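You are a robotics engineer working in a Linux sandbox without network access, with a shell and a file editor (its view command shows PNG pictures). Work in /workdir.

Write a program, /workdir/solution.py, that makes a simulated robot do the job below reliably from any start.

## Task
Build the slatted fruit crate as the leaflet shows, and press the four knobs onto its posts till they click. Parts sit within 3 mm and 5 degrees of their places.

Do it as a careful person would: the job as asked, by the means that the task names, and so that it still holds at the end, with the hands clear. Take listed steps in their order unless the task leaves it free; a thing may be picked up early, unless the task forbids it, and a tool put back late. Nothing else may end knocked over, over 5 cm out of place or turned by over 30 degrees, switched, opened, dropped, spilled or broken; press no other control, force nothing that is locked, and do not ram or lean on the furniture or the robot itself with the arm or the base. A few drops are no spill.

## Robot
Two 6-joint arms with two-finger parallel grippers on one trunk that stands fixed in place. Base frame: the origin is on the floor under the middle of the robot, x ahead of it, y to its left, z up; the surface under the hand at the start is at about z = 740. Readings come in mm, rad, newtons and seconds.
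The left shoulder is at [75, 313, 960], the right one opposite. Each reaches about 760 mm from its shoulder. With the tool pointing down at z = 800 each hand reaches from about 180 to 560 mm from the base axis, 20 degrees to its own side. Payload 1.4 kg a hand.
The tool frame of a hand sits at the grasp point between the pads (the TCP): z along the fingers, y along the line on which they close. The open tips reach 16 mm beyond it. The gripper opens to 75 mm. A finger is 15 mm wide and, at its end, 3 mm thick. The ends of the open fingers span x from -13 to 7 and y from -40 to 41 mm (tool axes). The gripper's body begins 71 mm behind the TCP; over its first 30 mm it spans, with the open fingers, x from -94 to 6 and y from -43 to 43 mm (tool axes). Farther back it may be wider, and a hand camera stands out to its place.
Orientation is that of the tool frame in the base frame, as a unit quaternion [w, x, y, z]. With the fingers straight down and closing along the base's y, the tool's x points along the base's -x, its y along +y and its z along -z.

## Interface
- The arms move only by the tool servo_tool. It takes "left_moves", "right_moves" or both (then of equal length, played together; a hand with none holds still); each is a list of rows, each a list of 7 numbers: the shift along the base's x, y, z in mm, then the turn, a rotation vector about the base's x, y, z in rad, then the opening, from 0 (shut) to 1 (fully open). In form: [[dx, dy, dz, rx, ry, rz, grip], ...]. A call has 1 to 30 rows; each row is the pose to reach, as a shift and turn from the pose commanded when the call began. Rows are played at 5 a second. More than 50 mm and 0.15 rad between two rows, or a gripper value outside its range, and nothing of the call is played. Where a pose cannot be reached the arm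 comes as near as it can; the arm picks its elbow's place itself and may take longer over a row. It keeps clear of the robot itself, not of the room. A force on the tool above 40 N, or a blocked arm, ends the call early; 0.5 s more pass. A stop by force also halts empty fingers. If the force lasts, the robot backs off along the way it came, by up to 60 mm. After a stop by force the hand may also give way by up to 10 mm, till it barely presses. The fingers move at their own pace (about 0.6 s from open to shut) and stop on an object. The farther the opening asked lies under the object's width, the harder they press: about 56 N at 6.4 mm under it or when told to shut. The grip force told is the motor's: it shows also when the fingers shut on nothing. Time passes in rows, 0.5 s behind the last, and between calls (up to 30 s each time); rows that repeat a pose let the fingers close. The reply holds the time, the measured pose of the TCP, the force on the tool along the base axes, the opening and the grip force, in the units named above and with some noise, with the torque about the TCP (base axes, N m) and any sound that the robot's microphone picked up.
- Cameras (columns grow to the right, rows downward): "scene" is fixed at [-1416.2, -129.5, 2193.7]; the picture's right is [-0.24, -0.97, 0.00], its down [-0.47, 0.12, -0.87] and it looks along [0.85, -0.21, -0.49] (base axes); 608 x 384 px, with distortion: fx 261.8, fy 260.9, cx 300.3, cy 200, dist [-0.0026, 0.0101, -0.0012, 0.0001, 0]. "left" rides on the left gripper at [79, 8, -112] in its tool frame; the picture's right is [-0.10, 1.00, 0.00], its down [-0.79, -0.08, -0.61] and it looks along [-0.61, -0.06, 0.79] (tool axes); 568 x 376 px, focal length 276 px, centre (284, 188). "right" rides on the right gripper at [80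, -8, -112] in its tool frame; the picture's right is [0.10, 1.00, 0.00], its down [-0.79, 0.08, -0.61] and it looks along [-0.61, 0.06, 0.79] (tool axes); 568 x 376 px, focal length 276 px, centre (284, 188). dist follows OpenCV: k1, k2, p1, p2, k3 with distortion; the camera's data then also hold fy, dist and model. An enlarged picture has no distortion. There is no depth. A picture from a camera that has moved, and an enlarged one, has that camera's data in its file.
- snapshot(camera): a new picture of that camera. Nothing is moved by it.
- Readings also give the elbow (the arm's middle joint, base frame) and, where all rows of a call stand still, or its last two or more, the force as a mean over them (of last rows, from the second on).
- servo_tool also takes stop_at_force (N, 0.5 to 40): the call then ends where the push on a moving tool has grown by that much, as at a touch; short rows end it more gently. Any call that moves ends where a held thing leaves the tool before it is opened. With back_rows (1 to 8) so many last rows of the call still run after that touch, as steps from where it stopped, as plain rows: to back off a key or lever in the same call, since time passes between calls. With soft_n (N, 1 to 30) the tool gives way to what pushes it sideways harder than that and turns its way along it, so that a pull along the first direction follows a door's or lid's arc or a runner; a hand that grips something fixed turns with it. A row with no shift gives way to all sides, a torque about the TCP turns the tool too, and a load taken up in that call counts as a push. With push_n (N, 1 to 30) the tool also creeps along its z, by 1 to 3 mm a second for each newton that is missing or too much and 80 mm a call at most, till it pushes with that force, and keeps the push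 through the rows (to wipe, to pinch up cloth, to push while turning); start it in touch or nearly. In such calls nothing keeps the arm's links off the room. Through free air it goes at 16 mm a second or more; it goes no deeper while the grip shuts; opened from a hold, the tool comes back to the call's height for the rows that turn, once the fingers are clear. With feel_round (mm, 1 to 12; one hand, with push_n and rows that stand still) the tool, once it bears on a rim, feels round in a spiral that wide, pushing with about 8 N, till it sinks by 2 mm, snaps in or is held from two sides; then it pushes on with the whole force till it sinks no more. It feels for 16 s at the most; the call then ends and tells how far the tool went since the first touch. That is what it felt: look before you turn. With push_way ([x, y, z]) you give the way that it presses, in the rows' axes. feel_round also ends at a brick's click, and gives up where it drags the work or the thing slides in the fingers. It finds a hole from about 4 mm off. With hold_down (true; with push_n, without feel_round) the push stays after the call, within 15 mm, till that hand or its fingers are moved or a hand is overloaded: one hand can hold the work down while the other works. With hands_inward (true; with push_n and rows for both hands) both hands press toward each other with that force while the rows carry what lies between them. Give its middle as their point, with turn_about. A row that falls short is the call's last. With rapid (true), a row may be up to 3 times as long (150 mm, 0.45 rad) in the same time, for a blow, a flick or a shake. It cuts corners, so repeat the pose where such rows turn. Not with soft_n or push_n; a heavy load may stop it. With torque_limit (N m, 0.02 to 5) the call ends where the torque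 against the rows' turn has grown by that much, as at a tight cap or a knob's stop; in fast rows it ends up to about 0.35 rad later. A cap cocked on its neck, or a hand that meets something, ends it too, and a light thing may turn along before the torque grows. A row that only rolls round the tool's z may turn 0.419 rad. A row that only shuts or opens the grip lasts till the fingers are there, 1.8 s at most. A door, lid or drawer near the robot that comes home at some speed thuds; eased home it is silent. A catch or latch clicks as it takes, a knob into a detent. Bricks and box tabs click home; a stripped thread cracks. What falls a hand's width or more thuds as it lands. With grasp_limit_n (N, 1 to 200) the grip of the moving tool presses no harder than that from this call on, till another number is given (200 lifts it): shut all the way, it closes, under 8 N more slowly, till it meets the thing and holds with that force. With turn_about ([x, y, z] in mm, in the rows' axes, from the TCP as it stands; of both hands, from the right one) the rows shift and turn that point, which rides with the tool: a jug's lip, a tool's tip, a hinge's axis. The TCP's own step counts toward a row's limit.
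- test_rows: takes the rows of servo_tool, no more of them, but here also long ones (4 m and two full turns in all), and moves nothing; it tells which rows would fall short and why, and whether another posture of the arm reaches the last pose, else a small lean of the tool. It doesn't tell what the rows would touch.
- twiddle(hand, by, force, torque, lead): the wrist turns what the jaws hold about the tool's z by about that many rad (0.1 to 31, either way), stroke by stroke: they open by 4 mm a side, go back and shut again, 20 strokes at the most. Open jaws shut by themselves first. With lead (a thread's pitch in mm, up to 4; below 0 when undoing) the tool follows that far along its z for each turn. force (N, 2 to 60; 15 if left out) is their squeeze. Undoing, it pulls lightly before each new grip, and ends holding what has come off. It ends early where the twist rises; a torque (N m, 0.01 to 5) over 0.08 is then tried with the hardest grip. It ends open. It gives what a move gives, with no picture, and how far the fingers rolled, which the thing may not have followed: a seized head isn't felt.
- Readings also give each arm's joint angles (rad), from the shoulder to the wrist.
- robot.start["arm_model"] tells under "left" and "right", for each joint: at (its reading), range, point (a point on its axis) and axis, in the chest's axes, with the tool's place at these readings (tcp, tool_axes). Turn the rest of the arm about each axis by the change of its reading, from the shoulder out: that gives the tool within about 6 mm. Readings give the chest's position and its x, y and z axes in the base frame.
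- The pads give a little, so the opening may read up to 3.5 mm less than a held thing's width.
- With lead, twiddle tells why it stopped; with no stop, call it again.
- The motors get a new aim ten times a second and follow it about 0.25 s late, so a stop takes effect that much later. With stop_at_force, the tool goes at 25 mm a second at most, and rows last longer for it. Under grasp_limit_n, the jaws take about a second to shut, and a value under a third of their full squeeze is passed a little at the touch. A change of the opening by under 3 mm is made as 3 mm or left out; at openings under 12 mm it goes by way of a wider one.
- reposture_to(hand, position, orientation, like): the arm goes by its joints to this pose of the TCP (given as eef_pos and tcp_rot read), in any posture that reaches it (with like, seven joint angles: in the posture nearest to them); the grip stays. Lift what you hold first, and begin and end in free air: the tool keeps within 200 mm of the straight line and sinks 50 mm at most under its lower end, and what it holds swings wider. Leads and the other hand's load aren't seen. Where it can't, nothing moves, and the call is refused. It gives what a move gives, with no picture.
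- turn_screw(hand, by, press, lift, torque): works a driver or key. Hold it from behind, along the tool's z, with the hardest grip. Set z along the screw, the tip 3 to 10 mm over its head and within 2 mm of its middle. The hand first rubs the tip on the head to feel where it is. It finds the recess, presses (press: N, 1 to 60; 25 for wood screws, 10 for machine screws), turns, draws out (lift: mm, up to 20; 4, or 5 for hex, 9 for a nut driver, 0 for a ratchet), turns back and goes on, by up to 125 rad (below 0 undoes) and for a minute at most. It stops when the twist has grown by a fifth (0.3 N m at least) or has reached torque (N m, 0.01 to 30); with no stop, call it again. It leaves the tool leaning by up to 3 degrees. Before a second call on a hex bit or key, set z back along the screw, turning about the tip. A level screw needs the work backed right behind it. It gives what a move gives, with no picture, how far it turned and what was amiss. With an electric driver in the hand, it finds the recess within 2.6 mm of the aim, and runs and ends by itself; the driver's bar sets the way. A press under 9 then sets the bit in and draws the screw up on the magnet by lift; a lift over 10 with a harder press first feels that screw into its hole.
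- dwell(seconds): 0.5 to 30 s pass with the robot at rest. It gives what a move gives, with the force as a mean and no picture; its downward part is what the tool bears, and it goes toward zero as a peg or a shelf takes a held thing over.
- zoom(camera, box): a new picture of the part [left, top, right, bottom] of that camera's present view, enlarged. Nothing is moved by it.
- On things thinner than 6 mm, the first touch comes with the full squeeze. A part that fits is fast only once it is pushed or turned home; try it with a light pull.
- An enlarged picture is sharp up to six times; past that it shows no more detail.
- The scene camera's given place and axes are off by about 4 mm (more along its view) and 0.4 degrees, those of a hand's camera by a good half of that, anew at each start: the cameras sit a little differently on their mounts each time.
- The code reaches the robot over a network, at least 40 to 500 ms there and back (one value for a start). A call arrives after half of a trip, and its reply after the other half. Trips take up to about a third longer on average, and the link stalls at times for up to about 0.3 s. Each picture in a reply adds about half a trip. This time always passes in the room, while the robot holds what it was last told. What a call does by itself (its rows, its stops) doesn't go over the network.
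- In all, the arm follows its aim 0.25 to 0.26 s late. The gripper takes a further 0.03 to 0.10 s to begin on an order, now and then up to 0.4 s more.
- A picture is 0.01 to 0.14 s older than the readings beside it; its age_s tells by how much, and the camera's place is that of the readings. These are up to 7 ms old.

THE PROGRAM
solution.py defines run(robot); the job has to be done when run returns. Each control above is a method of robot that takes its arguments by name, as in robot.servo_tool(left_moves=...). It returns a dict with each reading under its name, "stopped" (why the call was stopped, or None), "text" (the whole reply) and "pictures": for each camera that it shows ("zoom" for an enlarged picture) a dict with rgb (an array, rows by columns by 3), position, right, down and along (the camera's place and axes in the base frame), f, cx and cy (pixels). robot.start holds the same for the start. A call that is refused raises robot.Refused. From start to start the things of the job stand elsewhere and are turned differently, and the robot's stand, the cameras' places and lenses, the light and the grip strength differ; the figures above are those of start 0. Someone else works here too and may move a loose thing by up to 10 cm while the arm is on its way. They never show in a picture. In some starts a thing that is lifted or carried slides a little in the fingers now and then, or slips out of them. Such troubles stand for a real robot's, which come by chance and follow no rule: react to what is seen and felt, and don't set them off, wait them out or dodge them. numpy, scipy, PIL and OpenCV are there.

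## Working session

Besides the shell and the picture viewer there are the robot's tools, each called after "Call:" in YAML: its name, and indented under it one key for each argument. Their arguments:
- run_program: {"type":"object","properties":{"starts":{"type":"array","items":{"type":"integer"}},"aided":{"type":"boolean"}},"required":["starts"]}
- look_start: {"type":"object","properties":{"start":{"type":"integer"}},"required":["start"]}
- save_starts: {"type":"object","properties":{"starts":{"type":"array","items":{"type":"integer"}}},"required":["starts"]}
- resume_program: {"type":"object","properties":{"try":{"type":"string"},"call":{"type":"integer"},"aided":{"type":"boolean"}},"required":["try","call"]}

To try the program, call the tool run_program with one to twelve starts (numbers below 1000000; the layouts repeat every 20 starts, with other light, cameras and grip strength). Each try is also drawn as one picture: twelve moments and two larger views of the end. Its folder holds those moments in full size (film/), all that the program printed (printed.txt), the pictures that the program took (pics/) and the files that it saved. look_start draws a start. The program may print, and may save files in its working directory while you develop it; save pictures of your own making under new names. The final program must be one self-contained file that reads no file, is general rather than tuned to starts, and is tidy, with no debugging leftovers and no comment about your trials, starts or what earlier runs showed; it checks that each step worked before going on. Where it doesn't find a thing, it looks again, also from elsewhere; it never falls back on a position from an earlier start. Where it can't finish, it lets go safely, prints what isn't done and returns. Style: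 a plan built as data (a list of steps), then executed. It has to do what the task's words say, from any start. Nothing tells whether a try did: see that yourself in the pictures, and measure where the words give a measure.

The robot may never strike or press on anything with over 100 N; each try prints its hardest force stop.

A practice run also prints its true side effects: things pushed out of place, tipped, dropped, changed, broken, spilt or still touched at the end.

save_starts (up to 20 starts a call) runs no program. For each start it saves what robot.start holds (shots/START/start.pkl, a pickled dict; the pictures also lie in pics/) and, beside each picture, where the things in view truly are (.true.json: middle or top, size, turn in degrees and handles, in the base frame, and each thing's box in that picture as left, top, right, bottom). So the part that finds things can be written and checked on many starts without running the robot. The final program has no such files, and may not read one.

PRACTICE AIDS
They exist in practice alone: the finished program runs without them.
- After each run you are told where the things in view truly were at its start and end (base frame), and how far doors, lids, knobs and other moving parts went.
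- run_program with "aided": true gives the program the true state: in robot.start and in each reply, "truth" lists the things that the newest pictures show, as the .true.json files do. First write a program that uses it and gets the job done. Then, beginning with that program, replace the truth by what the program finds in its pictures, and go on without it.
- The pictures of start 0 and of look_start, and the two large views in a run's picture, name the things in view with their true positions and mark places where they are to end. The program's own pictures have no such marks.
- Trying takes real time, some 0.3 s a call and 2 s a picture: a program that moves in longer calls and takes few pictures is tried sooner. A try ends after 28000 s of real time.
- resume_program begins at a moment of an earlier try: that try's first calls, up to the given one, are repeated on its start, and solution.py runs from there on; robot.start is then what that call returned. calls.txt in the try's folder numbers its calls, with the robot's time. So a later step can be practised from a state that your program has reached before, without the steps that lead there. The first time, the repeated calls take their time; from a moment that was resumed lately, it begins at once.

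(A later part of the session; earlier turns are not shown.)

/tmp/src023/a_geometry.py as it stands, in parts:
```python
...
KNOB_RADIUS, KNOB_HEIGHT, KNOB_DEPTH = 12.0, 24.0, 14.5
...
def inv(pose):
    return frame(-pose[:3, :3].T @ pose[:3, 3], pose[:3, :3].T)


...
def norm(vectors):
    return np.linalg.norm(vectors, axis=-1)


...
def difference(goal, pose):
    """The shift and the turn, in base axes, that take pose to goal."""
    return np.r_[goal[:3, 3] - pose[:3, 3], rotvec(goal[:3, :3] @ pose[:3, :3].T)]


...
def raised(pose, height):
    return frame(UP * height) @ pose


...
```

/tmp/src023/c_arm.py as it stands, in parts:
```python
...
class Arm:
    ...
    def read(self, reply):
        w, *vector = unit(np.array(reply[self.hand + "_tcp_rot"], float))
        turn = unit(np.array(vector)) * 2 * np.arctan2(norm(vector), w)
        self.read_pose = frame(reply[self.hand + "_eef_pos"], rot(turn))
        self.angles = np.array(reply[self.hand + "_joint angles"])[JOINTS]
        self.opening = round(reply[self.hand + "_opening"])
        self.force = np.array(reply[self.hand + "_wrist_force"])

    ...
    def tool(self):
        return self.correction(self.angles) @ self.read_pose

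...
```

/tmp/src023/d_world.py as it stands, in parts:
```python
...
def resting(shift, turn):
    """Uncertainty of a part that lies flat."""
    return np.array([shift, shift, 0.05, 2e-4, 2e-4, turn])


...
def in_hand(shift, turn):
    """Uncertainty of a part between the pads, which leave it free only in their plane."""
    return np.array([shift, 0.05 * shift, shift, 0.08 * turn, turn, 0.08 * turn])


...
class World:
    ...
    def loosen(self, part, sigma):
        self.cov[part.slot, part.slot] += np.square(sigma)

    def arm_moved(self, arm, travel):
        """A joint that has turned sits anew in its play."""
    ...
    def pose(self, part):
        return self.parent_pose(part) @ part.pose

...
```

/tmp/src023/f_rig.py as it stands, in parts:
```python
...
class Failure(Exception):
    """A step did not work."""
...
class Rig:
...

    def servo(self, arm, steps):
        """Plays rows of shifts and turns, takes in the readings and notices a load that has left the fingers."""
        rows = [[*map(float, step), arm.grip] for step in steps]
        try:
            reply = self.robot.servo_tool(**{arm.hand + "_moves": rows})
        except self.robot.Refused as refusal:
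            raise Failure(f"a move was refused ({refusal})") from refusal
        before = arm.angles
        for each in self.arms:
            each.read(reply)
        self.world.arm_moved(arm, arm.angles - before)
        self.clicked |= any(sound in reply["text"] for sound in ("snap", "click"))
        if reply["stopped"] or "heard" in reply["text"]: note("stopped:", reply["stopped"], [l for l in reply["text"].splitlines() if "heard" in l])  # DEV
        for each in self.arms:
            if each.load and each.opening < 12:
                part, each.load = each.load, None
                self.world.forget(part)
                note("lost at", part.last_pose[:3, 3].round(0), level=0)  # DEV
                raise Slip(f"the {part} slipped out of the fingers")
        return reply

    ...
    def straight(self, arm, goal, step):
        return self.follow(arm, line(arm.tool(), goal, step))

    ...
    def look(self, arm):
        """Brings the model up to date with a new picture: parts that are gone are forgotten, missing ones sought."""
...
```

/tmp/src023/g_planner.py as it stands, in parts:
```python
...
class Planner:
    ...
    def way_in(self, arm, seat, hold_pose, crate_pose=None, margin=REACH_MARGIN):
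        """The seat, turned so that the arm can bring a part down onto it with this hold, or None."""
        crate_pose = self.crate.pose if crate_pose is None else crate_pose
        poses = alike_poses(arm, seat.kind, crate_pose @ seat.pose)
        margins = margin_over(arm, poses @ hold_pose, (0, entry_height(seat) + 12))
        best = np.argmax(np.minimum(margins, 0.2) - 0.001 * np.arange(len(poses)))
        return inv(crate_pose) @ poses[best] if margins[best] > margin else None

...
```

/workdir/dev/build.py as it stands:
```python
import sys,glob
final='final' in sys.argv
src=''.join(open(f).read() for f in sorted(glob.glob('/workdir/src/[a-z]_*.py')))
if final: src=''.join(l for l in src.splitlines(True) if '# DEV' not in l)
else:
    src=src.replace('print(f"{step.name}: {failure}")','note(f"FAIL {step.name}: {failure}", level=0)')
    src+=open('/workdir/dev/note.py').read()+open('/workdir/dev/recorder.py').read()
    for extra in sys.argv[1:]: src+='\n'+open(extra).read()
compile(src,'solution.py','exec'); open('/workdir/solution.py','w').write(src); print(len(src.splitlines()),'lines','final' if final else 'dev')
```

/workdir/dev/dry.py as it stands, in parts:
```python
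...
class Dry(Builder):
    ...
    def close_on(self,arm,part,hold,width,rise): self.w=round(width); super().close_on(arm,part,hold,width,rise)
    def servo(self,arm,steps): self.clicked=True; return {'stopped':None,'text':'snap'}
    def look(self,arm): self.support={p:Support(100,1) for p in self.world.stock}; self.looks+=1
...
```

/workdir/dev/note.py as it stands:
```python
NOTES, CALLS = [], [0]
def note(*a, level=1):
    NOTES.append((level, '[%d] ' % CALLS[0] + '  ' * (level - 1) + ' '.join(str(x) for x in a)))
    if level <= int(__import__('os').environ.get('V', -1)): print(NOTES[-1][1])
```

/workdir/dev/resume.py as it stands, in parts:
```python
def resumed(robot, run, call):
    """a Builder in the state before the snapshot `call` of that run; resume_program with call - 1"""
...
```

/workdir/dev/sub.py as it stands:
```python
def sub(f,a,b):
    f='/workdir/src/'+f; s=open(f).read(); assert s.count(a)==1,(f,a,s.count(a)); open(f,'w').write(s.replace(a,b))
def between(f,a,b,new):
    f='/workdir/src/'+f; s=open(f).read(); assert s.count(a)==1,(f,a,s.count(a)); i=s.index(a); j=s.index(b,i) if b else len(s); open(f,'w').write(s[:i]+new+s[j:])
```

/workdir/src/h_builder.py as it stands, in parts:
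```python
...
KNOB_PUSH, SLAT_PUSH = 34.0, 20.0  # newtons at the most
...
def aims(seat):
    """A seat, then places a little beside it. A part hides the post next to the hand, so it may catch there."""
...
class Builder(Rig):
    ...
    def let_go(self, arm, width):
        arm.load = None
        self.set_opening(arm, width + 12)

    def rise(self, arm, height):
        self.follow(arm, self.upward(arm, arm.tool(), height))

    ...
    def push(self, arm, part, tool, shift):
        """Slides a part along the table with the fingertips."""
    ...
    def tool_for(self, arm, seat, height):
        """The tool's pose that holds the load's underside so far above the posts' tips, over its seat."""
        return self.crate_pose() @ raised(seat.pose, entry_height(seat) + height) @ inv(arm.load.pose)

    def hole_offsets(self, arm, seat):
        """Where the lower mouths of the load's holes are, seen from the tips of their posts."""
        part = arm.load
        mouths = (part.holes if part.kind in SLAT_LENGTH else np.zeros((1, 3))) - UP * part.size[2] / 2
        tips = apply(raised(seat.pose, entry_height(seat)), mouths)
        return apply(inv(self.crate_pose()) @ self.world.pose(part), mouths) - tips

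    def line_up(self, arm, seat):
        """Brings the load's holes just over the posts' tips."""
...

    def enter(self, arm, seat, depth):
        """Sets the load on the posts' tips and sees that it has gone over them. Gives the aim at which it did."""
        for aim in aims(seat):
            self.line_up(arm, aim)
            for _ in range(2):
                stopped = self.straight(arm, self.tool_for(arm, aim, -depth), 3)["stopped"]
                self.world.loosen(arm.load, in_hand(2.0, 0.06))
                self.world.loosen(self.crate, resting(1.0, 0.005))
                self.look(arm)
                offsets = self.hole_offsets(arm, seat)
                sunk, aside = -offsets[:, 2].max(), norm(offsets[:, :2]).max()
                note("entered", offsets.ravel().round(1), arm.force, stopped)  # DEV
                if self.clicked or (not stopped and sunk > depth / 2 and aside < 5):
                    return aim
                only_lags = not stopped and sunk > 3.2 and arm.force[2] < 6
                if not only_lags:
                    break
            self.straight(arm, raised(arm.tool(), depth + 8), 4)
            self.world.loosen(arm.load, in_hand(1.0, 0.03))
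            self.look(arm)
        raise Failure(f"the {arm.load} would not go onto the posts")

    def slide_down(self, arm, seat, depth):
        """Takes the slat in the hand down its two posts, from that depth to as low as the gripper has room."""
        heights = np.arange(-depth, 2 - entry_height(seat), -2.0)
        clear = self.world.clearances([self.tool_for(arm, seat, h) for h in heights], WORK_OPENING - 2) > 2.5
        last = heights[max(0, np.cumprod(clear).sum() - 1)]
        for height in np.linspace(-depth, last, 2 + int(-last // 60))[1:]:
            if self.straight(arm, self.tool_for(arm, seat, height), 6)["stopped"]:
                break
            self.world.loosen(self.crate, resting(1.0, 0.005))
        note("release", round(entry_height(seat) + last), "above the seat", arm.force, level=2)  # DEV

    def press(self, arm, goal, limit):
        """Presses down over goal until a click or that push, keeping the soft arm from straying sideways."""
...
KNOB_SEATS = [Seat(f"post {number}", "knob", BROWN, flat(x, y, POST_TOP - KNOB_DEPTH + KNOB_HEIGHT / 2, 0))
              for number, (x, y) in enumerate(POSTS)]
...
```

```bash
cd /workdir; awk -F'[][]' '$2>=490 && $2<=600' runs/023_start829/notes.txt | grep -v "odds\|press \[" | cut -c1-170 | head -130; for s in 812 816 818 819; do echo == $s; grep -h "entered" runs/023_start$s/notes.txt | awk '{ if (1) print }' | tail -8 | cut -c1-120; done
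```

```text
[492] stopped: None ['heard: snap']
[492] pressed True [3.6 1.9 8.2] [-6.3 -2.8 -9.5]
[496]   look r [-0.4 -0.9  0.1] l94 l96 s90 k92
[496] seated knob [ 0.4 -0.2  0.5] [-0.4  0.4  0. ] [97.37  0.92]
[496] take left knob [402. 385. 752.] hold [-2.  0.  9.] 0.45
[499]   look l [-0.1 -0.3  1.2] k100 k100
[501]   look l [-0.4 -0.1  1.3] k100 k100
[503]   look l [-0.7 -0.2  1.3] k100 k100
[503]   at knob [ 0.8 -0.4  0.2] [-0.1 -0.2 -0. ]
[506]   look l [-0.3 -0.1  0.1] k100
[510]   look l [-0.  -0.5  0.8] c68 l97 l97 l100 l74 l86 s89 k95
[512]   look l [ 0.6  0.7 -0.6] c65 l97 l96 l97 l73 l90 s87
[512]   line up [1.  1.5 0.4]
[514]   look l [0.2 0.  0.2] c72 l98 l97 l100 l84 l91 s89
[514]   line up [ 0.6 -1.2  4.8]
[516]   look l [-0.2 -0.1  0.1] c75 l98 l99 l100 l79 l88 s90
[516]   line up [-0.1 -0.8  6. ]
[518]   look l [ 0.  -0.1  0.8] c56 l97 l96 l97 l71 l87 s87
[518] entered [-0.3 -0.5 -3.2] [ 3.6 -1.9  7.1] None
[520]   look l [-0.1 -0.6 -0.4] c67 l97 l98 l100 l76 l90 s93
[522]   look l [-0.2 -0.4  0.2] c75 l95 l98 l100 l76 l92 s90
[522]   line up [-1.2 -1.   6.3]
[524]   look l [ 0.1 -0.1  0.1] c64 l97 l98 l100 l82 l91 s91
[524]   line up [-1.  -0.7  6.1]
[526]   look l [-0.1 -0.2  0. ] c71 l96 l98 l100 l81 l94 s94
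[526]   line up [ 0.  -1.2  7.2]
[528]   look l [0.2 0.3 1.4] c44 l97 l98 l100 l70 l88 s90
[528] entered [ 1.4  0.5 -3.2] [ 3.6 -1.9 10.4] None
[530]   look l [-0.2 -0.7 -0. ] c70 l97 l99 l100 l77 l94 s90
[532]   look l [ 0.5  1.  -0.1] c76 l98 l97 l97 l81 l89 s87
[532]   line up [1.5 2.1 2.3]
[534]   look l [0.1 0.2 0.2] c59 l96 l98 l97 l76 l90 s89
[534]   line up [0.6 0.2 3.8]
[536]   look l [0.  0.1 1.4] c51 l98 l98 l100 l72 l85 s88
[536] entered [-1.1  0.2 -3.2] [-9.3  5.8  4.5] None
[538]   look l [0.2 0.  0.6] c56 l97 l97 l98 l73 l88 s89
[538] entered [-0.8 -0.2 -3.3] [ 0.2  1.  13.2] None
[540]   look l [ 0.1  0.1 -0.8] c64 l97 l99 l100 l78 l88 s88
[542]   look l [-0.2 -0.5 -0.1] c58 l99 l100 l100 l80 l92 s89
[542]   line up [-1.2  1.   2.1]
[544]   look l [0.1 0.5 0.5] c69 l98 l98 l100 l81 l93 s86
[544]   line up [-0.3 -0.1  4.1]
[546]   look l [ 0.1 -0.   1.2] c63 l98 l99 l97 l75 l85 s90
[546] entered [-0.5 -2.2 -3.2] [1.6 0.  8.8] None
[548]   look l [-0.1 -0.1 -0.1] c64 l97 l98 l100 l77 l85 s89
[550]   look l [-0.4 -1.1 -0.8] c58 l95 l99 l98 l78 l89 s86
[550]   line up [-2.7 -0.7  1. ]
[552]   look l [-0.  -0.2  0.6] c61 l99 l98 l100 l80 l93 s90
[552]   line up [-1.5 -1.6  5.1]
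[554]   look l [ 0.2  0.4 -0.1] c63 l97 l98 l97 l80 l94 s91
[554]   line up [-0.7 -0.3  3.6]
[556]   look l [-0.  -0.1  0.8] c53 l97 l97 l100 l76 l87 s86
[556] entered [-0.5  2.6 -3. ] [ 4.5 -2.   7.2] None
[558]   look l [-0.1 -0.1  0.2] c72 l97 l98 l100 l78 l94 s92 k100
[558] FAIL four knobs: the knob would not go onto the posts
[559] set down knob [460. 100. 752.] -27.0
[563]   look l [0.4 0.8 0.4] c79 l100 l57 l54 l96
[567]   look l [ 0.2 -0.1 -1.2] c85 l94 l100 l60 l57 l79 l97 k97
[567] take left knob [461. 101. 752.] hold [-2.  0.  9.] 0.45
[569]   look l [-0.4 -0.7 -0.4] c82 l79 l63 l51 l89 k100
[571]   look l [ 0.2 -0.3  0.9] c79 l100 l62 l63 l92 k100
[573]   look l [-0.  -0.1 -0.1] c73 l100 l59 l62 l96 k100
[575]   look l [-0.3  0.6  1.3] c80 l100 l100 l100 k95
[575]   at knob [-0.2 -1.  -0.4] [-0.2 -0.1 -0. ]
[578]   look l [ 0.6  1.5 -1.7] c53 l100 l82 l100 l95
[582]   look l [-0.6 -0.4  1.5] c78 l99 l97 l79 l85 s90 k96
[584]   look l [-0.1  0.1 -0.1] c63 l97 l99 l100 l74 l90 s91
[584]   line up [-0.6  1.6  1.1]
[586]   look l [0.  0.1 0.2] c67 l97 l97 l97 l74 l91 s91
[586]   line up [-0.5  1.5  1.1]
[588]   look l [ 0.2  0.3 -0. ] c60 l96 l99 l97 l76 l91 s91
[588]   line up [ 0.5 -0.4  1.2]
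[590]   look l [0.  0.  0.7] c58 l97 l96 l100 l68 l85 s87
[590] entered [ 0.2  0.  -3. ] [ 3.1 -1.7  6.7] None
[592]   look l [-0.1  0.   0.2] c75 l98 l98 l100 l81 l94 s91 k100
[594]   look l [-0.1 -0.4  0.3] c70 l99 l98 l100 l75 l92 s89
[594]   line up [-1.1 -0.6  4. ]
[596]   look l [-0.2 -0.4 -0.7] c74 l97 l98 l97 l73 l89 s88
[596]   line up [-1.7  0.3  0.6]
[598]   look l [-0.3 -0.4  1.1] c72 l96 l98 l100 l77 l93 s92
[598]   line up [-0.5 -1.3  6.1]
[600]   look l [-0.2 -0.5 -0.5] c70 l98 l98 l100 l73 l90 s93
[600]   line up [-0.8 -0.4  4.9]
== 812
[394] entered [  1.3  -1.4 -13.4   1.3  -1.  -13.4] [ 2.7  2.  -0.2] None
[417] entered [  0.6   1.  -12.4   0.6   0.3 -12.3] [ 0.1 -1.1  1.1] None
[443] entered [ 1.9 -0.6 -4. ] [ 3.3 -3.4  4.4] None
[445] entered [ 1.9 -0.5 -4.3] [ 0.8 -1.8 11.8] None
[457] entered [-1.6  1.3 -9.6] [ 3.4 -0.4  0.4] None
[486] entered [ -0.6   0.1 -10.7] [ 4.1 -2.6  0.1] None
[518] entered [ 0.1 -0.4 -9. ] [0.8 0.2 0.8] None
[548] entered [-0.  -0.8 -6.3] [ 0.7 -0.9  1.3] None
== 816
[408] entered [  0.3   0.3 -11.4   0.3  -0.1 -13.3] [0.2 0.2 0.2] None
[431] entered [ 0.8  0.3 -6.9] [3.5 0.5 0.8] None
[463] entered [ 0.5 -0.2 -8.5] [-2.2  0.3 -0.1] None
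[495] entered [ 0.3 -1.6 -7.6] [ 2.2 -1.8  1. ] None
[528] entered [-0.3  0.8 -3. ] [ 1.4 -3.  11.1] None
[536] entered [ 1.  -0.3 -3. ] [ 0.4 -2.2  9.6] None
[546] entered [-2.   1.7 -2.6] [ 1.4 -2.5 10.7] None
[552] entered [-2.  -1.9 -7.2] [-1.7  4.  -0.2] None
== 818
[320] entered [  1.1   2.5 -14.7  -0.3   2.5 -15.6] [ 0.8 -1.5  0.7] None
[343] entered [ -0.3   0.  -12.   -0.3   0.9 -12.4] [-0.2 -0.1  0.9] None
[368] entered [  0.2   0.3 -11.2   0.2   0.5 -13.1] [ 0.9 -0.1 -0.2] None
[395] entered [ -0.8  -0.3 -10.4] [ 2.9  1.3 -0.1] None
[426] entered [-0.7 -0.6 -8.3] [-0.4  0.5  2.3] None
[452] entered [ 0.8  0.6 -2.8] [ 3.6  0.9 10.5] None
[460] entered [-1.7 -0.8 -8.2] [-2.2 -0.3  0. ] None
[489] entered [ 0. -0. -9.] [-2.3  4.4 -2.1] None
== 819
[358] entered [-1.  -0.9 -9.3 -0.5 -0.9 -9.1] [ 2.  -3.4  1.9] None
[382] entered [  0.1  -0.4 -11.5   0.1  -1.  -12.2] [-1.2 -0.7  0.4] None
[414] entered [  0.   -0.6 -12.2   0.   -0.2 -12. ] [3.7 4.3 0.5] None
[439] entered [-1.  -1.2 -7.7] [6.9 2.7 1.2] None
[473] entered [ 1.8  0.8 -2.1] [5.1 1.3 9.8] None
[483] entered [-0.7 -1.2 -8. ] [ 3.9 -0.1  0.7] None
[517] entered [  0.1  -0.9 -10.4] [-4.  -1.9 -1.6] None
[543] entered [  0.2  -0.5 -10.2] [ 4.3 -2.1  1.3] None
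```

```bash
cd /workdir; awk -F'[][]' '$2>=600 && $2<=660' runs/023_start829/notes.txt | grep -v "odds\|look" | cut -c1-150 | head -50; cat dev/resume.py; cat dev/recorder.py; ls dev; sed -n 515,522p runs/023_start829/calls.txt | cut -c1-200
```

```text
[600]   line up [-0.8 -0.4  4.9]
[602] entered [ 2.1 -2.  -8.2] [ 2.1 -1.8  1.3] None
[603]   press [ 0.7 -0.6  4.6] [-5.7  2.9 -1.1]
[604]   press [ 0.3 -0.4  1.8] [ 3.7 -3.   1.4]
[605]   press [-0.1 -1.2 -0.4] [ 3.8 -1.4  0.6]
[606]   press [ 0.6 -0.9 -0.8] [ 7.4 -4.1  3.3]
[607]   press [ 0.6 -0.4 -1.7] [ 3.2 -1.8  5.4]
[608]   press [ 1.  -0.5 -2.3] [ 3.9 -4.3  8.7]
[609] stopped: None ['heard: snap']
[609]   press [ 0.  -0.7 -3.5] [ 2.9 -0.9 10.9]
[609] pressed True [ 2.9 -0.9 10.9] [-2.6  3.9 -7.9]
[613] seated knob [ 0.3 -0.3 -0.7] [ 0.2 -0.6  0. ] [89.56  0.98]
[613] take right knob [355. 163. 752.] hold [-1.  0.  9.] 0.3
[622]   at knob [-0.1 -0.3 -0.3] [ 0.  -0.2 -0.4]
[631]   line up [-1.1 -0.1  3.5]
[633]   line up [-0.6 -0.1  3.5]
[635] entered [ 1.2 -0.3 -7.8] [ 0.3 -0.4  1.7] None
[636]   press [ 1.2 -0.1  3.6] [3.2 1.9 0.2]
[637]   press [1.  0.6 1.7] [2.6 0.5 1.5]
[638]   press [ 1.   0.  -0.2] [1.1 0.7 3.3]
[639]   press [ 1.3 -0.2 -1. ] [2.  0.  8.1]
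[640] stopped: None ['heard: snap']
[640]   press [ 0.9 -0.2 -1.9] [ 1.5  0.8 11.7]
[640] pressed True [ 1.5  0.8 11.7] [-4.1 -0.1 -4. ]
[644] seated knob [ 0.3 -0.6 -0.3] [-0.2 -0.2  0. ] [80.49  0.96]
[644] take left knob [580. 414. 752.] hold [-1.  0.  9.] 0.3
[651]   at knob [ 1.   0.5 -1.4] [ 0.2 -0.3  0.3]
[660]   line up [-0.5  0.3  3.9]
def resumed(robot, run, call):
    """a Builder in the state before the snapshot `call` of that run; resume_program with call - 1"""
    import pickle, glob, os
    d = glob.glob('/workdir/runs/%s*' % run)[0]
    log, s = pickle.load(open(d + '/log.pkl', 'rb')), pickle.load(open(d + '/states.pkl', 'rb'))[call]
    robot.start = log[0][2]; robot.log[0] = log[0]
    b = Builder(robot, PLAN); W = b.world; W.cov = s['cov'].copy()
    de = lambda r: r and (W.arms if r[0] == 'arm' else W.stock)[r[1]]
    for a, v in zip(W.arms, s['arms']):
        a.__dict__.update(v); a.load = de(v['load']); a.grip = v.get('grip', 0 if a.load else a.opening / 75)
    for p, v in zip(W.stock, s['parts']): p.pose, p.last_pose, p.parent = v['pose'], v['last_pose'], de(v['parent']); p.seat = v.get('seat') and Seat(*v['seat'])
    tb = Table.__new__(Table)
    if os.path.exists(d + '/table.png'): tb.top = cv2.imread(d + '/table.png', 0) // 255
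    else: tb.top = np.zeros(Table.SHAPE, np.uint8); tb.paint(tb.top, [np.array(rectangle(300, 900, -630, 550, 0))], 1)
    b.planner = Planner(W, tb); arm = W.arms[s['arm']]; b.out = {arm}
    return b, arm


class Recorder:
    """DEV: logs all calls for replay."""
    def __init__(self, robot):
        self.robot, self.start, self.Refused, self.log = robot, robot.start, robot.Refused, []
        self.log.append(('start', {}, robot.start))
    def __getattr__(self, name):
        def call(**kw):
            r = getattr(self.robot, name)(**kw)
            CALLS[0] += 1
            k = dict(r)
            k['pictures'] = {n: dict(p, rgb=cv2.imencode('.png', p['rgb'])[1]) for n, p in r.get('pictures', {}).items()}
            self.log.append((name, kw, k))
            return r
        return call
    def save(self):
        import pickle
        pickle.dump(self.log, open('log.pkl', 'wb'))
        open('notes.txt', 'w').write('\n'.join(l for _, l in NOTES) + '\n')


np.set_printoptions(precision=2, suppress=True, linewidth=200)
real_run = run
def run(robot):
    import time
    robot = Recorder(robot); t = time.process_time()
    try:
        real_run(robot)
    finally:
        print('calls', CALLS[0], 'cpu %.0f' % (time.process_time() - t), 'sim %.0f' % robot.log[-1][2].get('time_s', 0))
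        robot.save()


STATES = {}
def _ref(W, t): return None if t is None else ('arm', W.arms.index(t)) if t in W.arms else ('part', W.stock.index(t))
def _spy(W, arm, picture, *a, _fit=World.fit, **k):
    if CALLS[0] not in STATES:
        STATES[CALLS[0]] = dict(arm=W.arms.index(arm), cov=W.cov.copy(),
          arms=[dict(errors=x.errors.copy(), angles=x.angles, read_pose=x.read_pose, opening=x.opening, grip=x.grip, load=_ref(W, x.load)) for x in W.arms],
          parts=[dict(kind=p.kind, colour=p.colour, pose=p.pose, last_pose=p.last_pose, seat=p.seat and tuple(p.seat), parent=_ref(W, p.parent)) for p in W.stock])
    return _fit(W, arm, picture, *a, **k)
World.fit = _spy
def _table(self, *a, _init=Table.__init__):
    _init(self, *a); cv2.imwrite('table.png', self.top * 255)
Table.__init__ = _table
def _save(self, _save=Recorder.save):
    import pickle
    _save(self); pickle.dump(STATES, open('states.pkl', 'wb'))
Recorder.save = _save
base0.py
build.py
calib.py
calls.py
cams1.pkl
cams4.pkl
cams6.pkl
classes.py
colours.py
cover.py
det1.py
dry.py
dry2.py
dry3.py
edges.json
edges.py
entries.py
f1.pkl
f1.py
first.py
fit1.py
fitshow.py
holds.py
k10.py
k2.py
k3.py
k4.py
k5.py
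k6.py
k7.py
k8.py
k9.py
kin.py
knobset.pkl
knobset.py
layouts.png
layouts.py
lib.py
motion1.py
note.py
ov0.py
ov1.py
patches.pkl
probe1.py
raw.py
recorder.py
refit.py
render.py
replay.py
resume.py
seek.py
shortfalls.py
show.py
snap.py
sub.py
surveys.py
t.png
t2.png
table_extent.py
tile.py
tips.py
x_drop.py
x_inject.py
x_keepout.py
x_knob.py
x_tumble.py
515 785.0 s servo_tool
516 785.1 s snapshot
517 787.3 s servo_tool
518 787.4 s snapshot
519 789.6 s servo_tool
520 789.7 s snapshot
521 791.1 s servo_tool
522 791.1 s snapshot
```

```bash
cd /workdir; cat dev/x_knob.py | head -40; cat dev/note.py; cat > dev/x_feel.py <<'EOF'
RUN, CALL = '023_start829', 518
def real_run(robot):
    b, arm = resumed(robot, RUN, CALL); W = b.world; b.crate_planned = b.crate.pose
    b.look(arm)
    seat = min(KNOB_SEATS, key=lambda s: norm((b.crate.pose @ s.pose - W.pose(arm.load))[:2, 3]))
    print('before', b.hole_offsets(arm, seat), arm.force, arm.read_pose[:3, 3])
    t = robot.log[-1][2].get('time_s')
    r = robot.servo_tool(**{arm.hand + '_moves': [[0, 0, 0, 0, 0, 0, arm.grip]] * 3}, push_n=8, feel_round=3, push_way=[0, 0, -1])
    print(r['text'][:1500]); before = arm.angles
    for a in b.arms: a.read(r)
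    W.arm_moved(arm, arm.angles - before); W.loosen(arm.load, in_hand(2.0, 0.06)); W.loosen(b.crate, resting(1.0, 0.005))
    c = b.crate.pose
    b.look(arm)
    print('after', b.hole_offsets(arm, seat), arm.force, arm.read_pose[:3, 3], difference(b.crate.pose, c))
EOF
python3 dev/build.py dev/resume.py dev/x_feel.py
```

```text
def real_run(robot):
    b, arm = resumed(robot, '010', 468); W = b.world
    for p in W.on(b.crate):
        if p.colour == GREEN and W.pose(p)[0, 3] > 450: p.pose = p.parent = None
    b.seek = lambda *a: {}
    seat = min(KNOB_SEATS, key=lambda s: norm((b.crate.pose @ s.pose - W.pose(arm.load))[:2, 3]))
    seat = seat._replace(pose=b.planner.way_in(arm, seat, inv(arm.load.pose), margin=0.0))
    b.crate_seen = b.crate.pose
    b.look(arm); b.line_up(arm, seat)
    for k in range(14):
        r = b.servo(arm, [[0, 0, -1.5, 0, 0, 0], [0, 0, -3, 0, 0, 0]]) if k else b.straight(arm, b.tool_for(arm, seat, -2), 3)
        W.loosen(arm.load, in_hand(1.0, 0.03)); b.look(arm)
        extra = [l for l in r['text'].splitlines() if not l.startswith(('left', 'right', 'chest', 'head', 'time'))]
        note('press', b.hole_offsets(arm, seat).round(1), arm.read_pose[:3, 3], arm.force, arm.load.pose[:3, 3], r['stopped'], extra, [k for k in r if 'oun' in k], level=0)
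        if 'click' in r['text'] or r['stopped']: break
    b.let_go(arm, b.crate, seat.pose, np.array([0.7, 0.7, 4.0, 0.02, 0.02, 1e-3]), TABLE_Z + POST_TOP + 50)
    b.check_seated(None or W.on(b.crate)[-1], seat)
    print('\n'.join(l for _, l in NOTES[-4:]))


NOTES, CALLS = [], [0]
def note(*a, level=1):
    NOTES.append((level, '[%d] ' % CALLS[0] + '  ' * (level - 1) + ' '.join(str(x) for x in a)))
    if level <= int(__import__('os').environ.get('V', -1)): print(NOTES[-1][1])
2461 lines dev
```

Call:
resume_program:
  try: "023_start829"
  call: 517

```text
start 829: the program ran to its end; ended at 791 s after 3 calls; force stops 0; side effects: huacal knob1 is still touched; picture: runs/024_start829/film.png
truly, at the start (base frame, mm): crate floor middle [543.0, -109.0, 809.0], turned -99.0 degrees; short plain slat middle [390.0, -93.0, 749.0], turned 81.0 degrees; short plain slat middle [564.0, 110.0, 749.0], turned -24.0 degrees; long plain slat middle [530.0, -428.0, 749.0], turned 180.0 degrees; long plain slat middle [520.0, -280.0, 749.0], turned 0.0 degrees; short plain slat middle [553.0, 194.0, 749.0], turned 4.0 degrees; short plain slat middle [577.0, 248.0, 749.0], turned 1.0 degrees; long red slat middle [495.0, -333.0, 749.0], turned -4.0 degrees; long red slat middle [670.0, -523.0, 749.0], turned -6.0 degrees; short plain slat middle [580.0, 298.0, 749.0], turned 5.0 degrees; short plain slat middle [555.0, 350.0, 749.0], turned 0.0 degrees; long green slat middle [630.0, -616.0, 749.0], turned -179.0 degrees; long green slat middle [520.0, -388.0, 749.0], turned 0.0 degrees; corner knob middle [414.0, 385.0, 752.0], turned 26.0 degrees; corner knob middle [398.0, 104.0, 752.0], turned -147.0 degrees; corner knob middle [592.0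, 413.0, 752.0], turned -109.0 degrees
truly, at the end (base frame, mm): crate floor middle [464.0, -88.0, 809.0], turned -156.0 degrees; short plain slat middle [569.0, -42.0, 801.0], turned 114.0 degrees; short plain slat middle [360.0, -135.0, 837.0], turned -66.0 degrees; long plain slat middle [432.0, -16.0, 783.0], turned -156.0 degrees; long plain slat middle [497.0, -162.0, 783.0], turned 24.0 degrees; short plain slat middle [570.0, -43.0, 765.0], turned -66.0 degrees; short plain slat middle [359.0, -135.0, 765.0], turned -67.0 degrees; long red slat middle [497.0, -161.0, 819.0], turned 23.0 degrees; long red slat middle [432.0, -15.0, 819.0], turned 24.0 degrees; short plain slat middle [359.0, -134.0, 801.0], turned -66.0 degrees; short plain slat middle [570.0, -43.0, 837.0], turned -66.0 degrees; long green slat middle [433.0, -15.0, 855.0], turned -156.0 degrees; long green slat middle [496.0, -162.0, 855.0], turned 24.0 degrees; corner knob middle [537.0, 31.0, 877.0], turned -18.0 degrees; corner knob middle [602.0, -115.0, 877.0], turned -178.0 degrees; corner knob middle [367.0, 163.0, 752.0], turned -25.0 degrees
before [[-0.16 -0.57 -3.25]] [-0.2 -0.6 -0.9] [532.09  31.62 900.74]
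time_s: 791.0
left_eef_pos: [534.5, 31.0, 888.3]
left_tcp_rot: [0.235, 0.259, 0.935, -0.062]
left_wrist_force: [-0.5, 0.1, 1.4]
left_mean force: [1.87, -1.16, 5.9]
left_moment: [0.12, 0.12, 0.04]
left_opening: 22.6
left_gripper_force: 55.9
left_joint angles: [0.517, 0.855, 0.0, 1.004, 0.792, 1.566, -0.023]
left_elbow: [251.1, 192.0, 1133.0]
right_eef_pos: [241.6, -405.5, 984.8]
right_tcp_rot: [0.069, 0.304, 0.95, -0.017]
right_wrist_force: [-1.1, 0.9, -1.5]
right_mean force: [-0.12, -0.13, -0.2]
right_moment: [-0.03, -0.01, -0.01]
right_opening: 35.6
right_gripper_force: 0.0
right_joint angles: [-0.541, -0.201, 0.0, 1.97, 1.229, 1.573, 0.077]
right_elbow: [32.0, -283.0, 1219.1]
left joints allow a turn about the tool's z of: [2.094, -2.094]
the left tool went since the first touch: [2.4, -0.6, -13.6]
chest position: [0.1, 0.0, 959.9]
chest axes: [[1.0, 0.0, 0.0], [0.0, 1.0, 0.0], [0.0, 0.0, 1.0]]
head pan, tilt: [-0.086, 1.03]
heard: snap
stopped in row 3 (left hand): it sank and bears again, or is held from two sides; the commanded pose is now the measured one
after [[  1.9   -2.12 -16.54]] [-0.5  0.1  1.4] [534.34  30.66 888.12] [-0.44  0.04 -0.   -0.   -0.    0.  ]
calls 3 cpu 1 sim 0
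```

```bash
cd /workdir; cat > /tmp/p.py <<'EOF'
exec(open('/workdir/dev/sub.py').read())
sub('f_rig.py','def servo(self, arm, steps):','def servo(self, arm, steps, **options):')
sub('f_rig.py','''self.robot.servo_tool(**{arm.hand + "_moves": rows})''','''self.robot.servo_tool(**{arm.hand + "_moves": rows}, **options)''')
between('h_builder.py','    def enter(self, arm, seat, depth):','    def slide_down(','''    def depth_on_posts(self, arm, seat):
        """Looks how far the load has gone over the posts' tips; 0 if it is beside them."""
        self.world.loosen(arm.load, in_hand(2.0, 0.06))
        self.world.loosen(self.crate, resting(1.0, 0.005))
        self.look(arm)
        offsets = self.hole_offsets(arm, seat)
        note("entered", offsets.ravel().round(1), arm.force)  # DEV
        return -offsets[:, 2].max() * (norm(offsets[:, :2]).max() < 5)

    def goes_on(self, arm, seat, depth):
        """Lowers the load over the posts' tips and tells whether it went. A knob that catches feels for its way."""
        if self.straight(arm, self.tool_for(arm, seat, -depth), 3)["stopped"]:
            return self.clicked
        reached = self.depth_on_posts(arm, seat)
        if self.clicked or reached > depth / 2:
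            return True
        if seat.kind == "knob":
            self.servo(arm, np.zeros((3, 6)), push_n=8, push_way=[0, 0, -1], feel_round=3)
        elif reached < 3.2 or arm.force[2] > 6 or self.straight(arm, self.tool_for(arm, seat, -depth), 3)["stopped"]:
            return False
        return self.depth_on_posts(arm, seat) > depth / 2 or self.clicked

    def enter(self, arm, seat, depth):
        """Gets the load over the posts' tips. Gives the aim at which it went."""
        for aim in aims(seat):
            self.line_up(arm, aim)
            if self.goes_on(arm, aim, depth):
                return aim
            self.straight(arm, raised(arm.tool(), depth + 8), 4)
            self.world.loosen(arm.load, in_hand(2.0, 0.05))
            self.look(arm)
        raise Failure(f"the {arm.load} would not go onto the posts")

''')
EOF
python3 /tmp/p.py; cat > dev/x_feel.py <<'EOF'
CASES = {(643, 491): '021_start643', (816, 528): '023_start816', (819, 473): '023_start819', (812, 443): '023_start812', (803, 573): '022_start803'}
def real_run(robot):
    t = robot.start['time_s']
    for (s, call), run in CASES.items():
        if abs(float(open(f'/workdir/runs/{run}/calls.txt').read().split(f'\n{call - 1} ')[1].split()[0]) - t) < 0.6: break
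    b, arm = resumed(robot, run, call); W = b.world; b.crate_planned = b.crate.pose; part = arm.load
    seat = min(KNOB_SEATS, key=lambda s: norm((b.crate.pose @ s.pose - W.pose(arm.load))[:2, 3]))
    seat = seat._replace(pose=b.planner.way_in(arm, seat, inv(part.pose), margin=0.0))
    b.depth_on_posts(arm, seat); c = b.crate.pose
    r = b.servo(arm, np.zeros((3, 6)), push_n=8, push_way=[0, 0, -1], feel_round=3)
    b.depth_on_posts(arm, seat)
    b.press(arm, b.tool_for(arm, seat, -KNOB_DEPTH), KNOB_PUSH)
    b.let_go(arm, 24); b.rise(arm, 925)
    print(run, r['time_s'] - t, difference(b.crate.pose, c)); print('\n'.join(l for _, l in NOTES if 'look' not in l and 'odds' not in l))
EOF
python3 dev/build.py dev/resume.py dev/x_feel.py
```

```text
2472 lines dev
```

Call:
resume_program:
  try: "021_start643"
  call: 490

```text
start 643: the program ran to its end; ended at 727 s after 6 calls; force stops 0; side effects: none; picture: runs/025_start643/film.png
truly, at the start (base frame, mm): crate floor middle [437.0, -171.0, 809.0], turned 10.0 degrees; short plain slat middle [329.0, 8.0, 749.0], turned -13.0 degrees; short plain slat middle [410.0, 71.0, 749.0], turned 0.0 degrees; long plain slat middle [494.0, -500.0, 749.0], turned -180.0 degrees; long plain slat middle [498.0, -339.0, 749.0], turned 10.0 degrees; short plain slat middle [333.0, 136.0, 749.0], turned -4.0 degrees; short plain slat middle [338.0, 198.0, 749.0], turned -1.0 degrees; long red slat middle [210.0, -293.0, 749.0], turned -99.0 degrees; long red slat middle [352.0, -562.0, 749.0], turned -10.0 degrees; short plain slat middle [435.0, 252.0, 749.0], turned -1.0 degrees; short plain slat middle [286.0, 363.0, 749.0], turned -27.0 degrees; long green slat middle [334.0, -680.0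, 749.0], turned -9.0 degrees; long green slat middle [495.0, -431.0, 749.0], turned -170.0 degrees; corner knob middle [251.0, -110.0, 752.0], turned 97.0 degrees; corner knob middle [278.0, 73.0, 752.0], turned 3.0 degrees; corner knob middle [490.0, 401.0, 752.0], turned 83.0 degrees
truly, at the end (base frame, mm): crate floor middle [421.0, -160.0, 809.0], turned -8.0 degrees; short plain slat middle [535.0, -177.0, 765.0], turned 82.0 degrees; short plain slat middle [534.0, -178.0, 801.0], turned 81.0 degrees; long plain slat middle [433.0, -82.0, 783.0], turned 172.0 degrees; long plain slat middle [409.0, -239.0, 783.0], turned -8.0 degrees; short plain slat middle [534.0, -178.0, 837.0], turned 82.0 degrees; short plain slat middle [307.0, -143.0, 765.0], turned -98.0 degrees; long red slat middle [433.0, -82.0, 819.0], turned -9.0 degrees; long red slat middle [408.0, -240.0, 819.0], turned -8.0 degrees; short plain slat middle [308.0, -143.0, 801.0], turned -99.0 degrees; short plain slat middle [308.0, -143.0, 837.0], turned -98.0 degrees; long green slat middle [433.0, -82.0, 855.0], turned -8.0 degrees; long green slat middle [408.0, -240.0, 855.0], turned 172.0 degrees; corner knob middle [243.0, -41.0, 752.0], turned 98.0 degrees; corner knob middle [546.0, -98.0, 877.0], turned -54.0 degrees; corner knob middle [490.0, 401.0, 752.0], turned 83.0 degrees
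021_start643 4.2000000000000455 [ 0.17  0.69 -0.    0.   -0.    0.  ]
[1] entered [ 0.1  0.8 -2.5] [ 0.4 -0.6  0.4]
[2] stopped: stopped in row 3 (right hand): it sank and bears again, or is held from two sides; the commanded pose is now the measured one ['heard: snap']
[3] entered [  2.3   1.4 -15.9] [-0.4  0.2  1. ]
[3] pressed True [-0.4  0.2  1. ] [0. 0. 0.]
calls 6 cpu 1 sim 726
```

Call:
resume_program:
  try: "023_start816"
  call: 527

```text
start 816: the program ran to its end; ended at 766 s after 9 calls; force stops 0; side effects: none; picture: runs/026_start816/film.png
truly, at the start (base frame, mm): crate floor middle [449.0, -182.0, 809.0], turned 14.0 degrees; short plain slat middle [496.0, 68.0, 749.0], turned 9.0 degrees; short plain slat middle [462.0, -24.0, 749.0], turned -2.0 degrees; long plain slat middle [468.0, -490.0, 749.0], turned 5.0 degrees; long plain slat middle [463.0, -337.0, 749.0], turned -2.0 degrees; short plain slat middle [532.0, 135.0, 749.0], turned -1.0 degrees; short plain slat middle [513.0, 190.0, 749.0], turned -5.0 degrees; long red slat middle [409.0, -384.0, 749.0], turned 0.0 degrees; long red slat middle [470.0, -546.0, 749.0], turned 0.0 degrees; short plain slat middle [533.0, 245.0, 749.0], turned -1.0 degrees; short plain slat middle [391.0, 318.0, 749.0], turned -164.0 degrees; long green slat middle [433.0, -648.0, 749.0], turned 27.0 degrees; long green slat middle [458.0, -433.0, 749.0], turned -2.0 degrees; corner knob middle [331.0, 217.0, 752.0], turned -170.0 degrees; corner knob middle [340.0, 55.0, 752.0], turned 95.0 degrees; corner knob middle [620.0, 8.0, 752.0], turned -23.0 degrees
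truly, at the end (base frame, mm): crate floor middle [439.0, -119.0, 809.0], turned 41.0 degrees; short plain slat middle [354.0, -195.0, 837.0], turned -49.0 degrees; short plain slat middle [526.0, -43.0, 801.0], turned -48.0 degrees; long plain slat middle [387.0, -58.0, 783.0], turned 42.0 degrees; long plain slat middle [492.0, -178.0, 783.0], turned 41.0 degrees; short plain slat middle [526.0, -43.0, 765.0], turned -49.0 degrees; short plain slat middle [353.0, -195.0, 765.0], turned -48.0 degrees; long red slat middle [492.0, -180.0, 819.0], turned 41.0 degrees; long red slat middle [387.0, -59.0, 819.0], turned 42.0 degrees; short plain slat middle [354.0, -195.0, 801.0], turned -48.0 degrees; short plain slat middle [525.0, -43.0, 837.0], turned 131.0 degrees; long green slat middle [387.0, -60.0, 855.0], turned 41.0 degrees; long green slat middle [492.0, -179.0, 855.0], turned 42.0 degrees; corner knob middle [300.0, -135.0, 877.0], turned 148.0 degrees; corner knob middle [406.0, -255.0, 877.0], turned 50.0 degrees; corner knob middle [579.0, -103.0, 877.0], turned -137.0 degrees
023_start816 6.899999999999977 [-0.06  0.14  0.   -0.   -0.    0.  ]
[1] entered [-0.3  1.  -2.9] [ 0.1 -0.2 -0.1]
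[2] stopped: stopped in row 3 (left hand): it sank and bears again, or is held from two sides; the commanded pose is now the measured one []
[3] entered [ -1.4  -2.4 -15.4] [ 0.8 -2.   2.5]
[4]   press [ 0.3 -2.8 -1.2] [ 1.3 -4.8  6.7]
[5]   press [ 0.4 -2.  -1.8] [ 1.1 -3.7  8.8]
[6] stopped: None ['heard: snap']
[6]   press [ 0.  -1.9 -3. ] [-0.3  0.1  6.6]
[6] pressed True [-0.3  0.1  6.6] [-0.5  5.3 -5.4]
calls 9 cpu 1 sim 766
```

Call:
resume_program:
  try: "023_start819"
  call: 472

```text
start 819: the program ran to its end; ended at 743 s after 6 calls; force stops 0; side effects: none; picture: runs/027_start819/film.png
truly, at the start (base frame, mm): crate floor middle [590.0, -118.0, 809.0], turned 170.0 degrees; short plain slat middle [482.0, 71.0, 749.0], turned -1.0 degrees; short plain slat middle [396.0, 209.0, 749.0], turned 90.0 degrees; long plain slat middle [502.0, -440.0, 749.0], turned 1.0 degrees; long plain slat middle [475.0, -289.0, 749.0], turned 1.0 degrees; short plain slat middle [554.0, 217.0, 749.0], turned -62.0 degrees; short plain slat middle [344.0, 260.0, 749.0], turned -97.0 degrees; long red slat middle [493.0, -347.0, 749.0], turned 0.0 degrees; long red slat middle [508.0, -518.0, 749.0], turned 14.0 degrees; short plain slat middle [529.0, 463.0, 749.0], turned -150.0 degrees; short plain slat middle [541.0, 371.0, 749.0], turned -1.0 degrees; long green slat middle [543.0, -635.0, 749.0], turned -19.0 degrees; long green slat middle [509.0, -394.0, 749.0], turned -1.0 degrees; corner knob middle [372.0, -155.0, 752.0], turned -54.0 degrees; corner knob middle [404.0, -18.0, 752.0], turned -42.0 degrees; corner knob middle [461.0, 204.0, 752.0], turned 1.0 degrees
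truly, at the end (base frame, mm): crate floor middle [462.0, -116.0, 809.0], turned 161.0 degrees; short plain slat middle [570.0, -155.0, 765.0], turned 71.0 degrees; short plain slat middle [570.0, -154.0, 801.0], turned 71.0 degrees; long plain slat middle [488.0, -41.0, 783.0], turned -19.0 degrees; long plain slat middle [436.0, -193.0, 783.0], turned -19.0 degrees; short plain slat middle [570.0, -155.0, 837.0], turned -109.0 degrees; long red slat middle [435.0, -192.0, 819.0], turned -19.0 degrees; long red slat middle [488.0, -42.0, 819.0], turned -19.0 degrees; short plain slat middle [354.0, -78.0, 837.0], turned 71.0 degrees; short plain slat middle [354.0, -78.0, 801.0], turned -109.0 degrees; long green slat middle [488.0, -41.0, 855.0], turned -19.0 degrees; long green slat middle [435.0, -192.0, 855.0], turned -19.0 degrees; corner knob middle [597.0, -79.0, 877.0], turned -81.0 degrees; corner knob middle [461.0, 204.0, 752.0], turned 1.0 degrees; corner knob middle [544.0, -230.0, 877.0], turned 119.0 degrees
023_start819 7.199999999999932 [ 0.32 -0.72  0.   -0.    0.   -0.  ]
[1] entered [ 1.8  0.8 -2.1] [-1.3 -0.2  0.6]
[2] stopped: stopped in row 3 (right hand): it sank and bears again, or is held from two sides; the commanded pose is now the measured one ['heard: snap']
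[3] entered [ -0.8  -0.8 -15.7] [0.1 1.3 2.1]
[3] pressed True [0.1 1.3 2.1] [0. 0. 0.]
calls 6 cpu 1 sim 743
```

Call:
resume_program:
  try: "022_start803"
  call: 572

```text
start 803: the program ran to its end; ended at 853 s after 6 calls; force stops 0; side effects: none; picture: runs/028_start803/film.png
truly, at the start (base frame, mm): crate floor middle [437.0, -171.0, 809.0], turned 10.0 degrees; short plain slat middle [329.0, 8.0, 749.0], turned -13.0 degrees; short plain slat middle [410.0, 71.0, 749.0], turned 0.0 degrees; long plain slat middle [494.0, -500.0, 749.0], turned -180.0 degrees; long plain slat middle [498.0, -339.0, 749.0], turned 10.0 degrees; short plain slat middle [333.0, 136.0, 749.0], turned -4.0 degrees; short plain slat middle [338.0, 198.0, 749.0], turned -1.0 degrees; long red slat middle [210.0, -293.0, 749.0], turned -99.0 degrees; long red slat middle [352.0, -562.0, 749.0], turned -10.0 degrees; short plain slat middle [435.0, 252.0, 749.0], turned -1.0 degrees; short plain slat middle [286.0, 363.0, 749.0], turned -27.0 degrees; long green slat middle [334.0, -680.0, 749.0], turned -9.0 degrees; long green slat middle [495.0, -431.0, 749.0], turned -170.0 degrees; corner knob middle [251.0, -110.0, 752.0], turned 97.0 degrees; corner knob middle [278.0, 73.0, 752.0], turned 3.0 degrees; corner knob middle [490.0, 401.0, 752.0], turned 83.0 degrees
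truly, at the end (base frame, mm): crate floor middle [425.0, -26.0, 809.0], turned 30.0 degrees; short plain slat middle [525.0, 31.0, 837.0], turned -60.0 degrees; short plain slat middle [326.0, -83.0, 801.0], turned -61.0 degrees; long plain slat middle [386.0, 43.0, 783.0], turned -150.0 degrees; long plain slat middle [465.0, -96.0, 783.0], turned 29.0 degrees; short plain slat middle [526.0, 30.0, 765.0], turned -61.0 degrees; short plain slat middle [326.0, -83.0, 765.0], turned -60.0 degrees; long red slat middle [386.0, 43.0, 819.0], turned -150.0 degrees; long red slat middle [463.0, -96.0, 819.0], turned 29.0 degrees; short plain slat middle [525.0, 29.0, 801.0], turned -61.0 degrees; short plain slat middle [324.0, -83.0, 837.0], turned -61.0 degrees; long green slat middle [464.0, -97.0, 855.0], turned 29.0 degrees; long green slat middle [385.0, 43.0, 855.0], turned -151.0 degrees; corner knob middle [564.0, -39.0, 877.0], turned 36.0 degrees; corner knob middle [278.0, 73.0, 752.0], turned 3.0 degrees; corner knob middle [490.0, 401.0, 752.0], turned 83.0 degrees
022_start803 3.7999999999999545 [-0.26 -0.38 -0.   -0.   -0.   -0.  ]
[1] entered [ 1.  -1.1 -1.7] [0.  0.4 0.4]
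[2] stopped: stopped in row 3 (right hand): it sank and bears again, or is held from two sides; the commanded pose is now the measured one ['heard: snap']
[3] entered [  2.3   0.1 -15.1] [-0.9 -0.6  2.8]
[3] pressed True [-0.9 -0.6  2.8] [0. 0. 0.]
calls 6 cpu 1 sim 853
```

```bash
cd /workdir; cat > /tmp/p.py <<'EOF'
exec(open('/workdir/dev/sub.py').read())
between('h_builder.py','    def goes_on(','    def enter(','''    def goes_on(self, arm, seat, aim, depth):
        """Lowers the load over the posts' tips and tells whether it went.

        A knob that catches feels for its way; a slat that merely lags behind the aim gets a second push.
        """
        def lower():
            return not self.straight(arm, self.tool_for(arm, aim, -depth), 3)["stopped"]

        if not lower():
            return self.clicked
        reached = self.depth_on_posts(arm, seat)
        if self.clicked or reached > depth / 2:
            return True
        if seat.kind == "knob":
            self.servo(arm, np.zeros((3, 6)), push_n=8, push_way=[0, 0, -1], feel_round=3)
        elif not (reached > 3.2 and arm.force[2] < 6 and lower()):
            return False
        return self.depth_on_posts(arm, seat) > depth / 2 or self.clicked

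''')
sub('h_builder.py','if self.goes_on(arm, aim, depth):','if self.goes_on(arm, seat, aim, depth):')
EOF
python3 /tmp/p.py; sed -i 's/    def servo(self,arm,steps): /    def servo(self,arm,steps,**o): /' dev/dry.py; export OMP_NUM_THREADS=1 OPENBLAS_NUM_THREADS=1; python3 dev/dry.py 3 18 2>&1 | grep -v "^\["; python3 dev/build.py; rm -rf /tmp/src029; cp -r src /tmp/src029; awk 'length>120 && !/# DEV/ {print FILENAME": "FNR": "length}' src/*.py; sed -n '/def depth_on_posts/,/def slide_down/p' src/h_builder.py
```

```text
18 OK moves 1 pulls 1 crate [ 400. -200.] -1.0 looks 138 calls 209 rows 1340 11s
3 OK moves 2 pulls 1 crate [ 436. -180.] -10.0 looks 144 calls 220 rows 1372 15s
2446 lines dev
    def depth_on_posts(self, arm, seat):
        """Looks how far the load has gone over the posts' tips; 0 if it is beside them."""
        self.world.loosen(arm.load, in_hand(2.0, 0.06))
        self.world.loosen(self.crate, resting(1.0, 0.005))
        self.look(arm)
        offsets = self.hole_offsets(arm, seat)
        note("entered", offsets.ravel().round(1), arm.force)  # DEV
        return -offsets[:, 2].max() * (norm(offsets[:, :2]).max() < 5)

    def goes_on(self, arm, seat, aim, depth):
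        """Lowers the load over the posts' tips and tells whether it went.

        A knob that catches feels for its way; a slat that merely lags behind the aim gets a second push.
        """
        def lower():
            return not self.straight(arm, self.tool_for(arm, aim, -depth), 3)["stopped"]

        if not lower():
            return self.clicked
        reached = self.depth_on_posts(arm, seat)
        if self.clicked or reached > depth / 2:
            return True
        if seat.kind == "knob":
            self.servo(arm, np.zeros((3, 6)), push_n=8, push_way=[0, 0, -1], feel_round=3)
        elif not (reached > 3.2 and arm.force[2] < 6 and lower()):
            return False
        return self.depth_on_posts(arm, seat) > depth / 2 or self.clicked

    def enter(self, arm, seat, depth):
        """Gets the load over the posts' tips. Gives the aim at which it went."""
        for aim in aims(seat):
            self.line_up(arm, aim)
            if self.goes_on(arm, seat, aim, depth):
                return aim
            self.straight(arm, raised(arm.tool(), depth + 8), 4)
            self.world.loosen(arm.load, in_hand(2.0, 0.05))
            self.look(arm)
        raise Failure(f"the {arm.load} would not go onto the posts")

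    def slide_down(self, arm, seat, depth):
```

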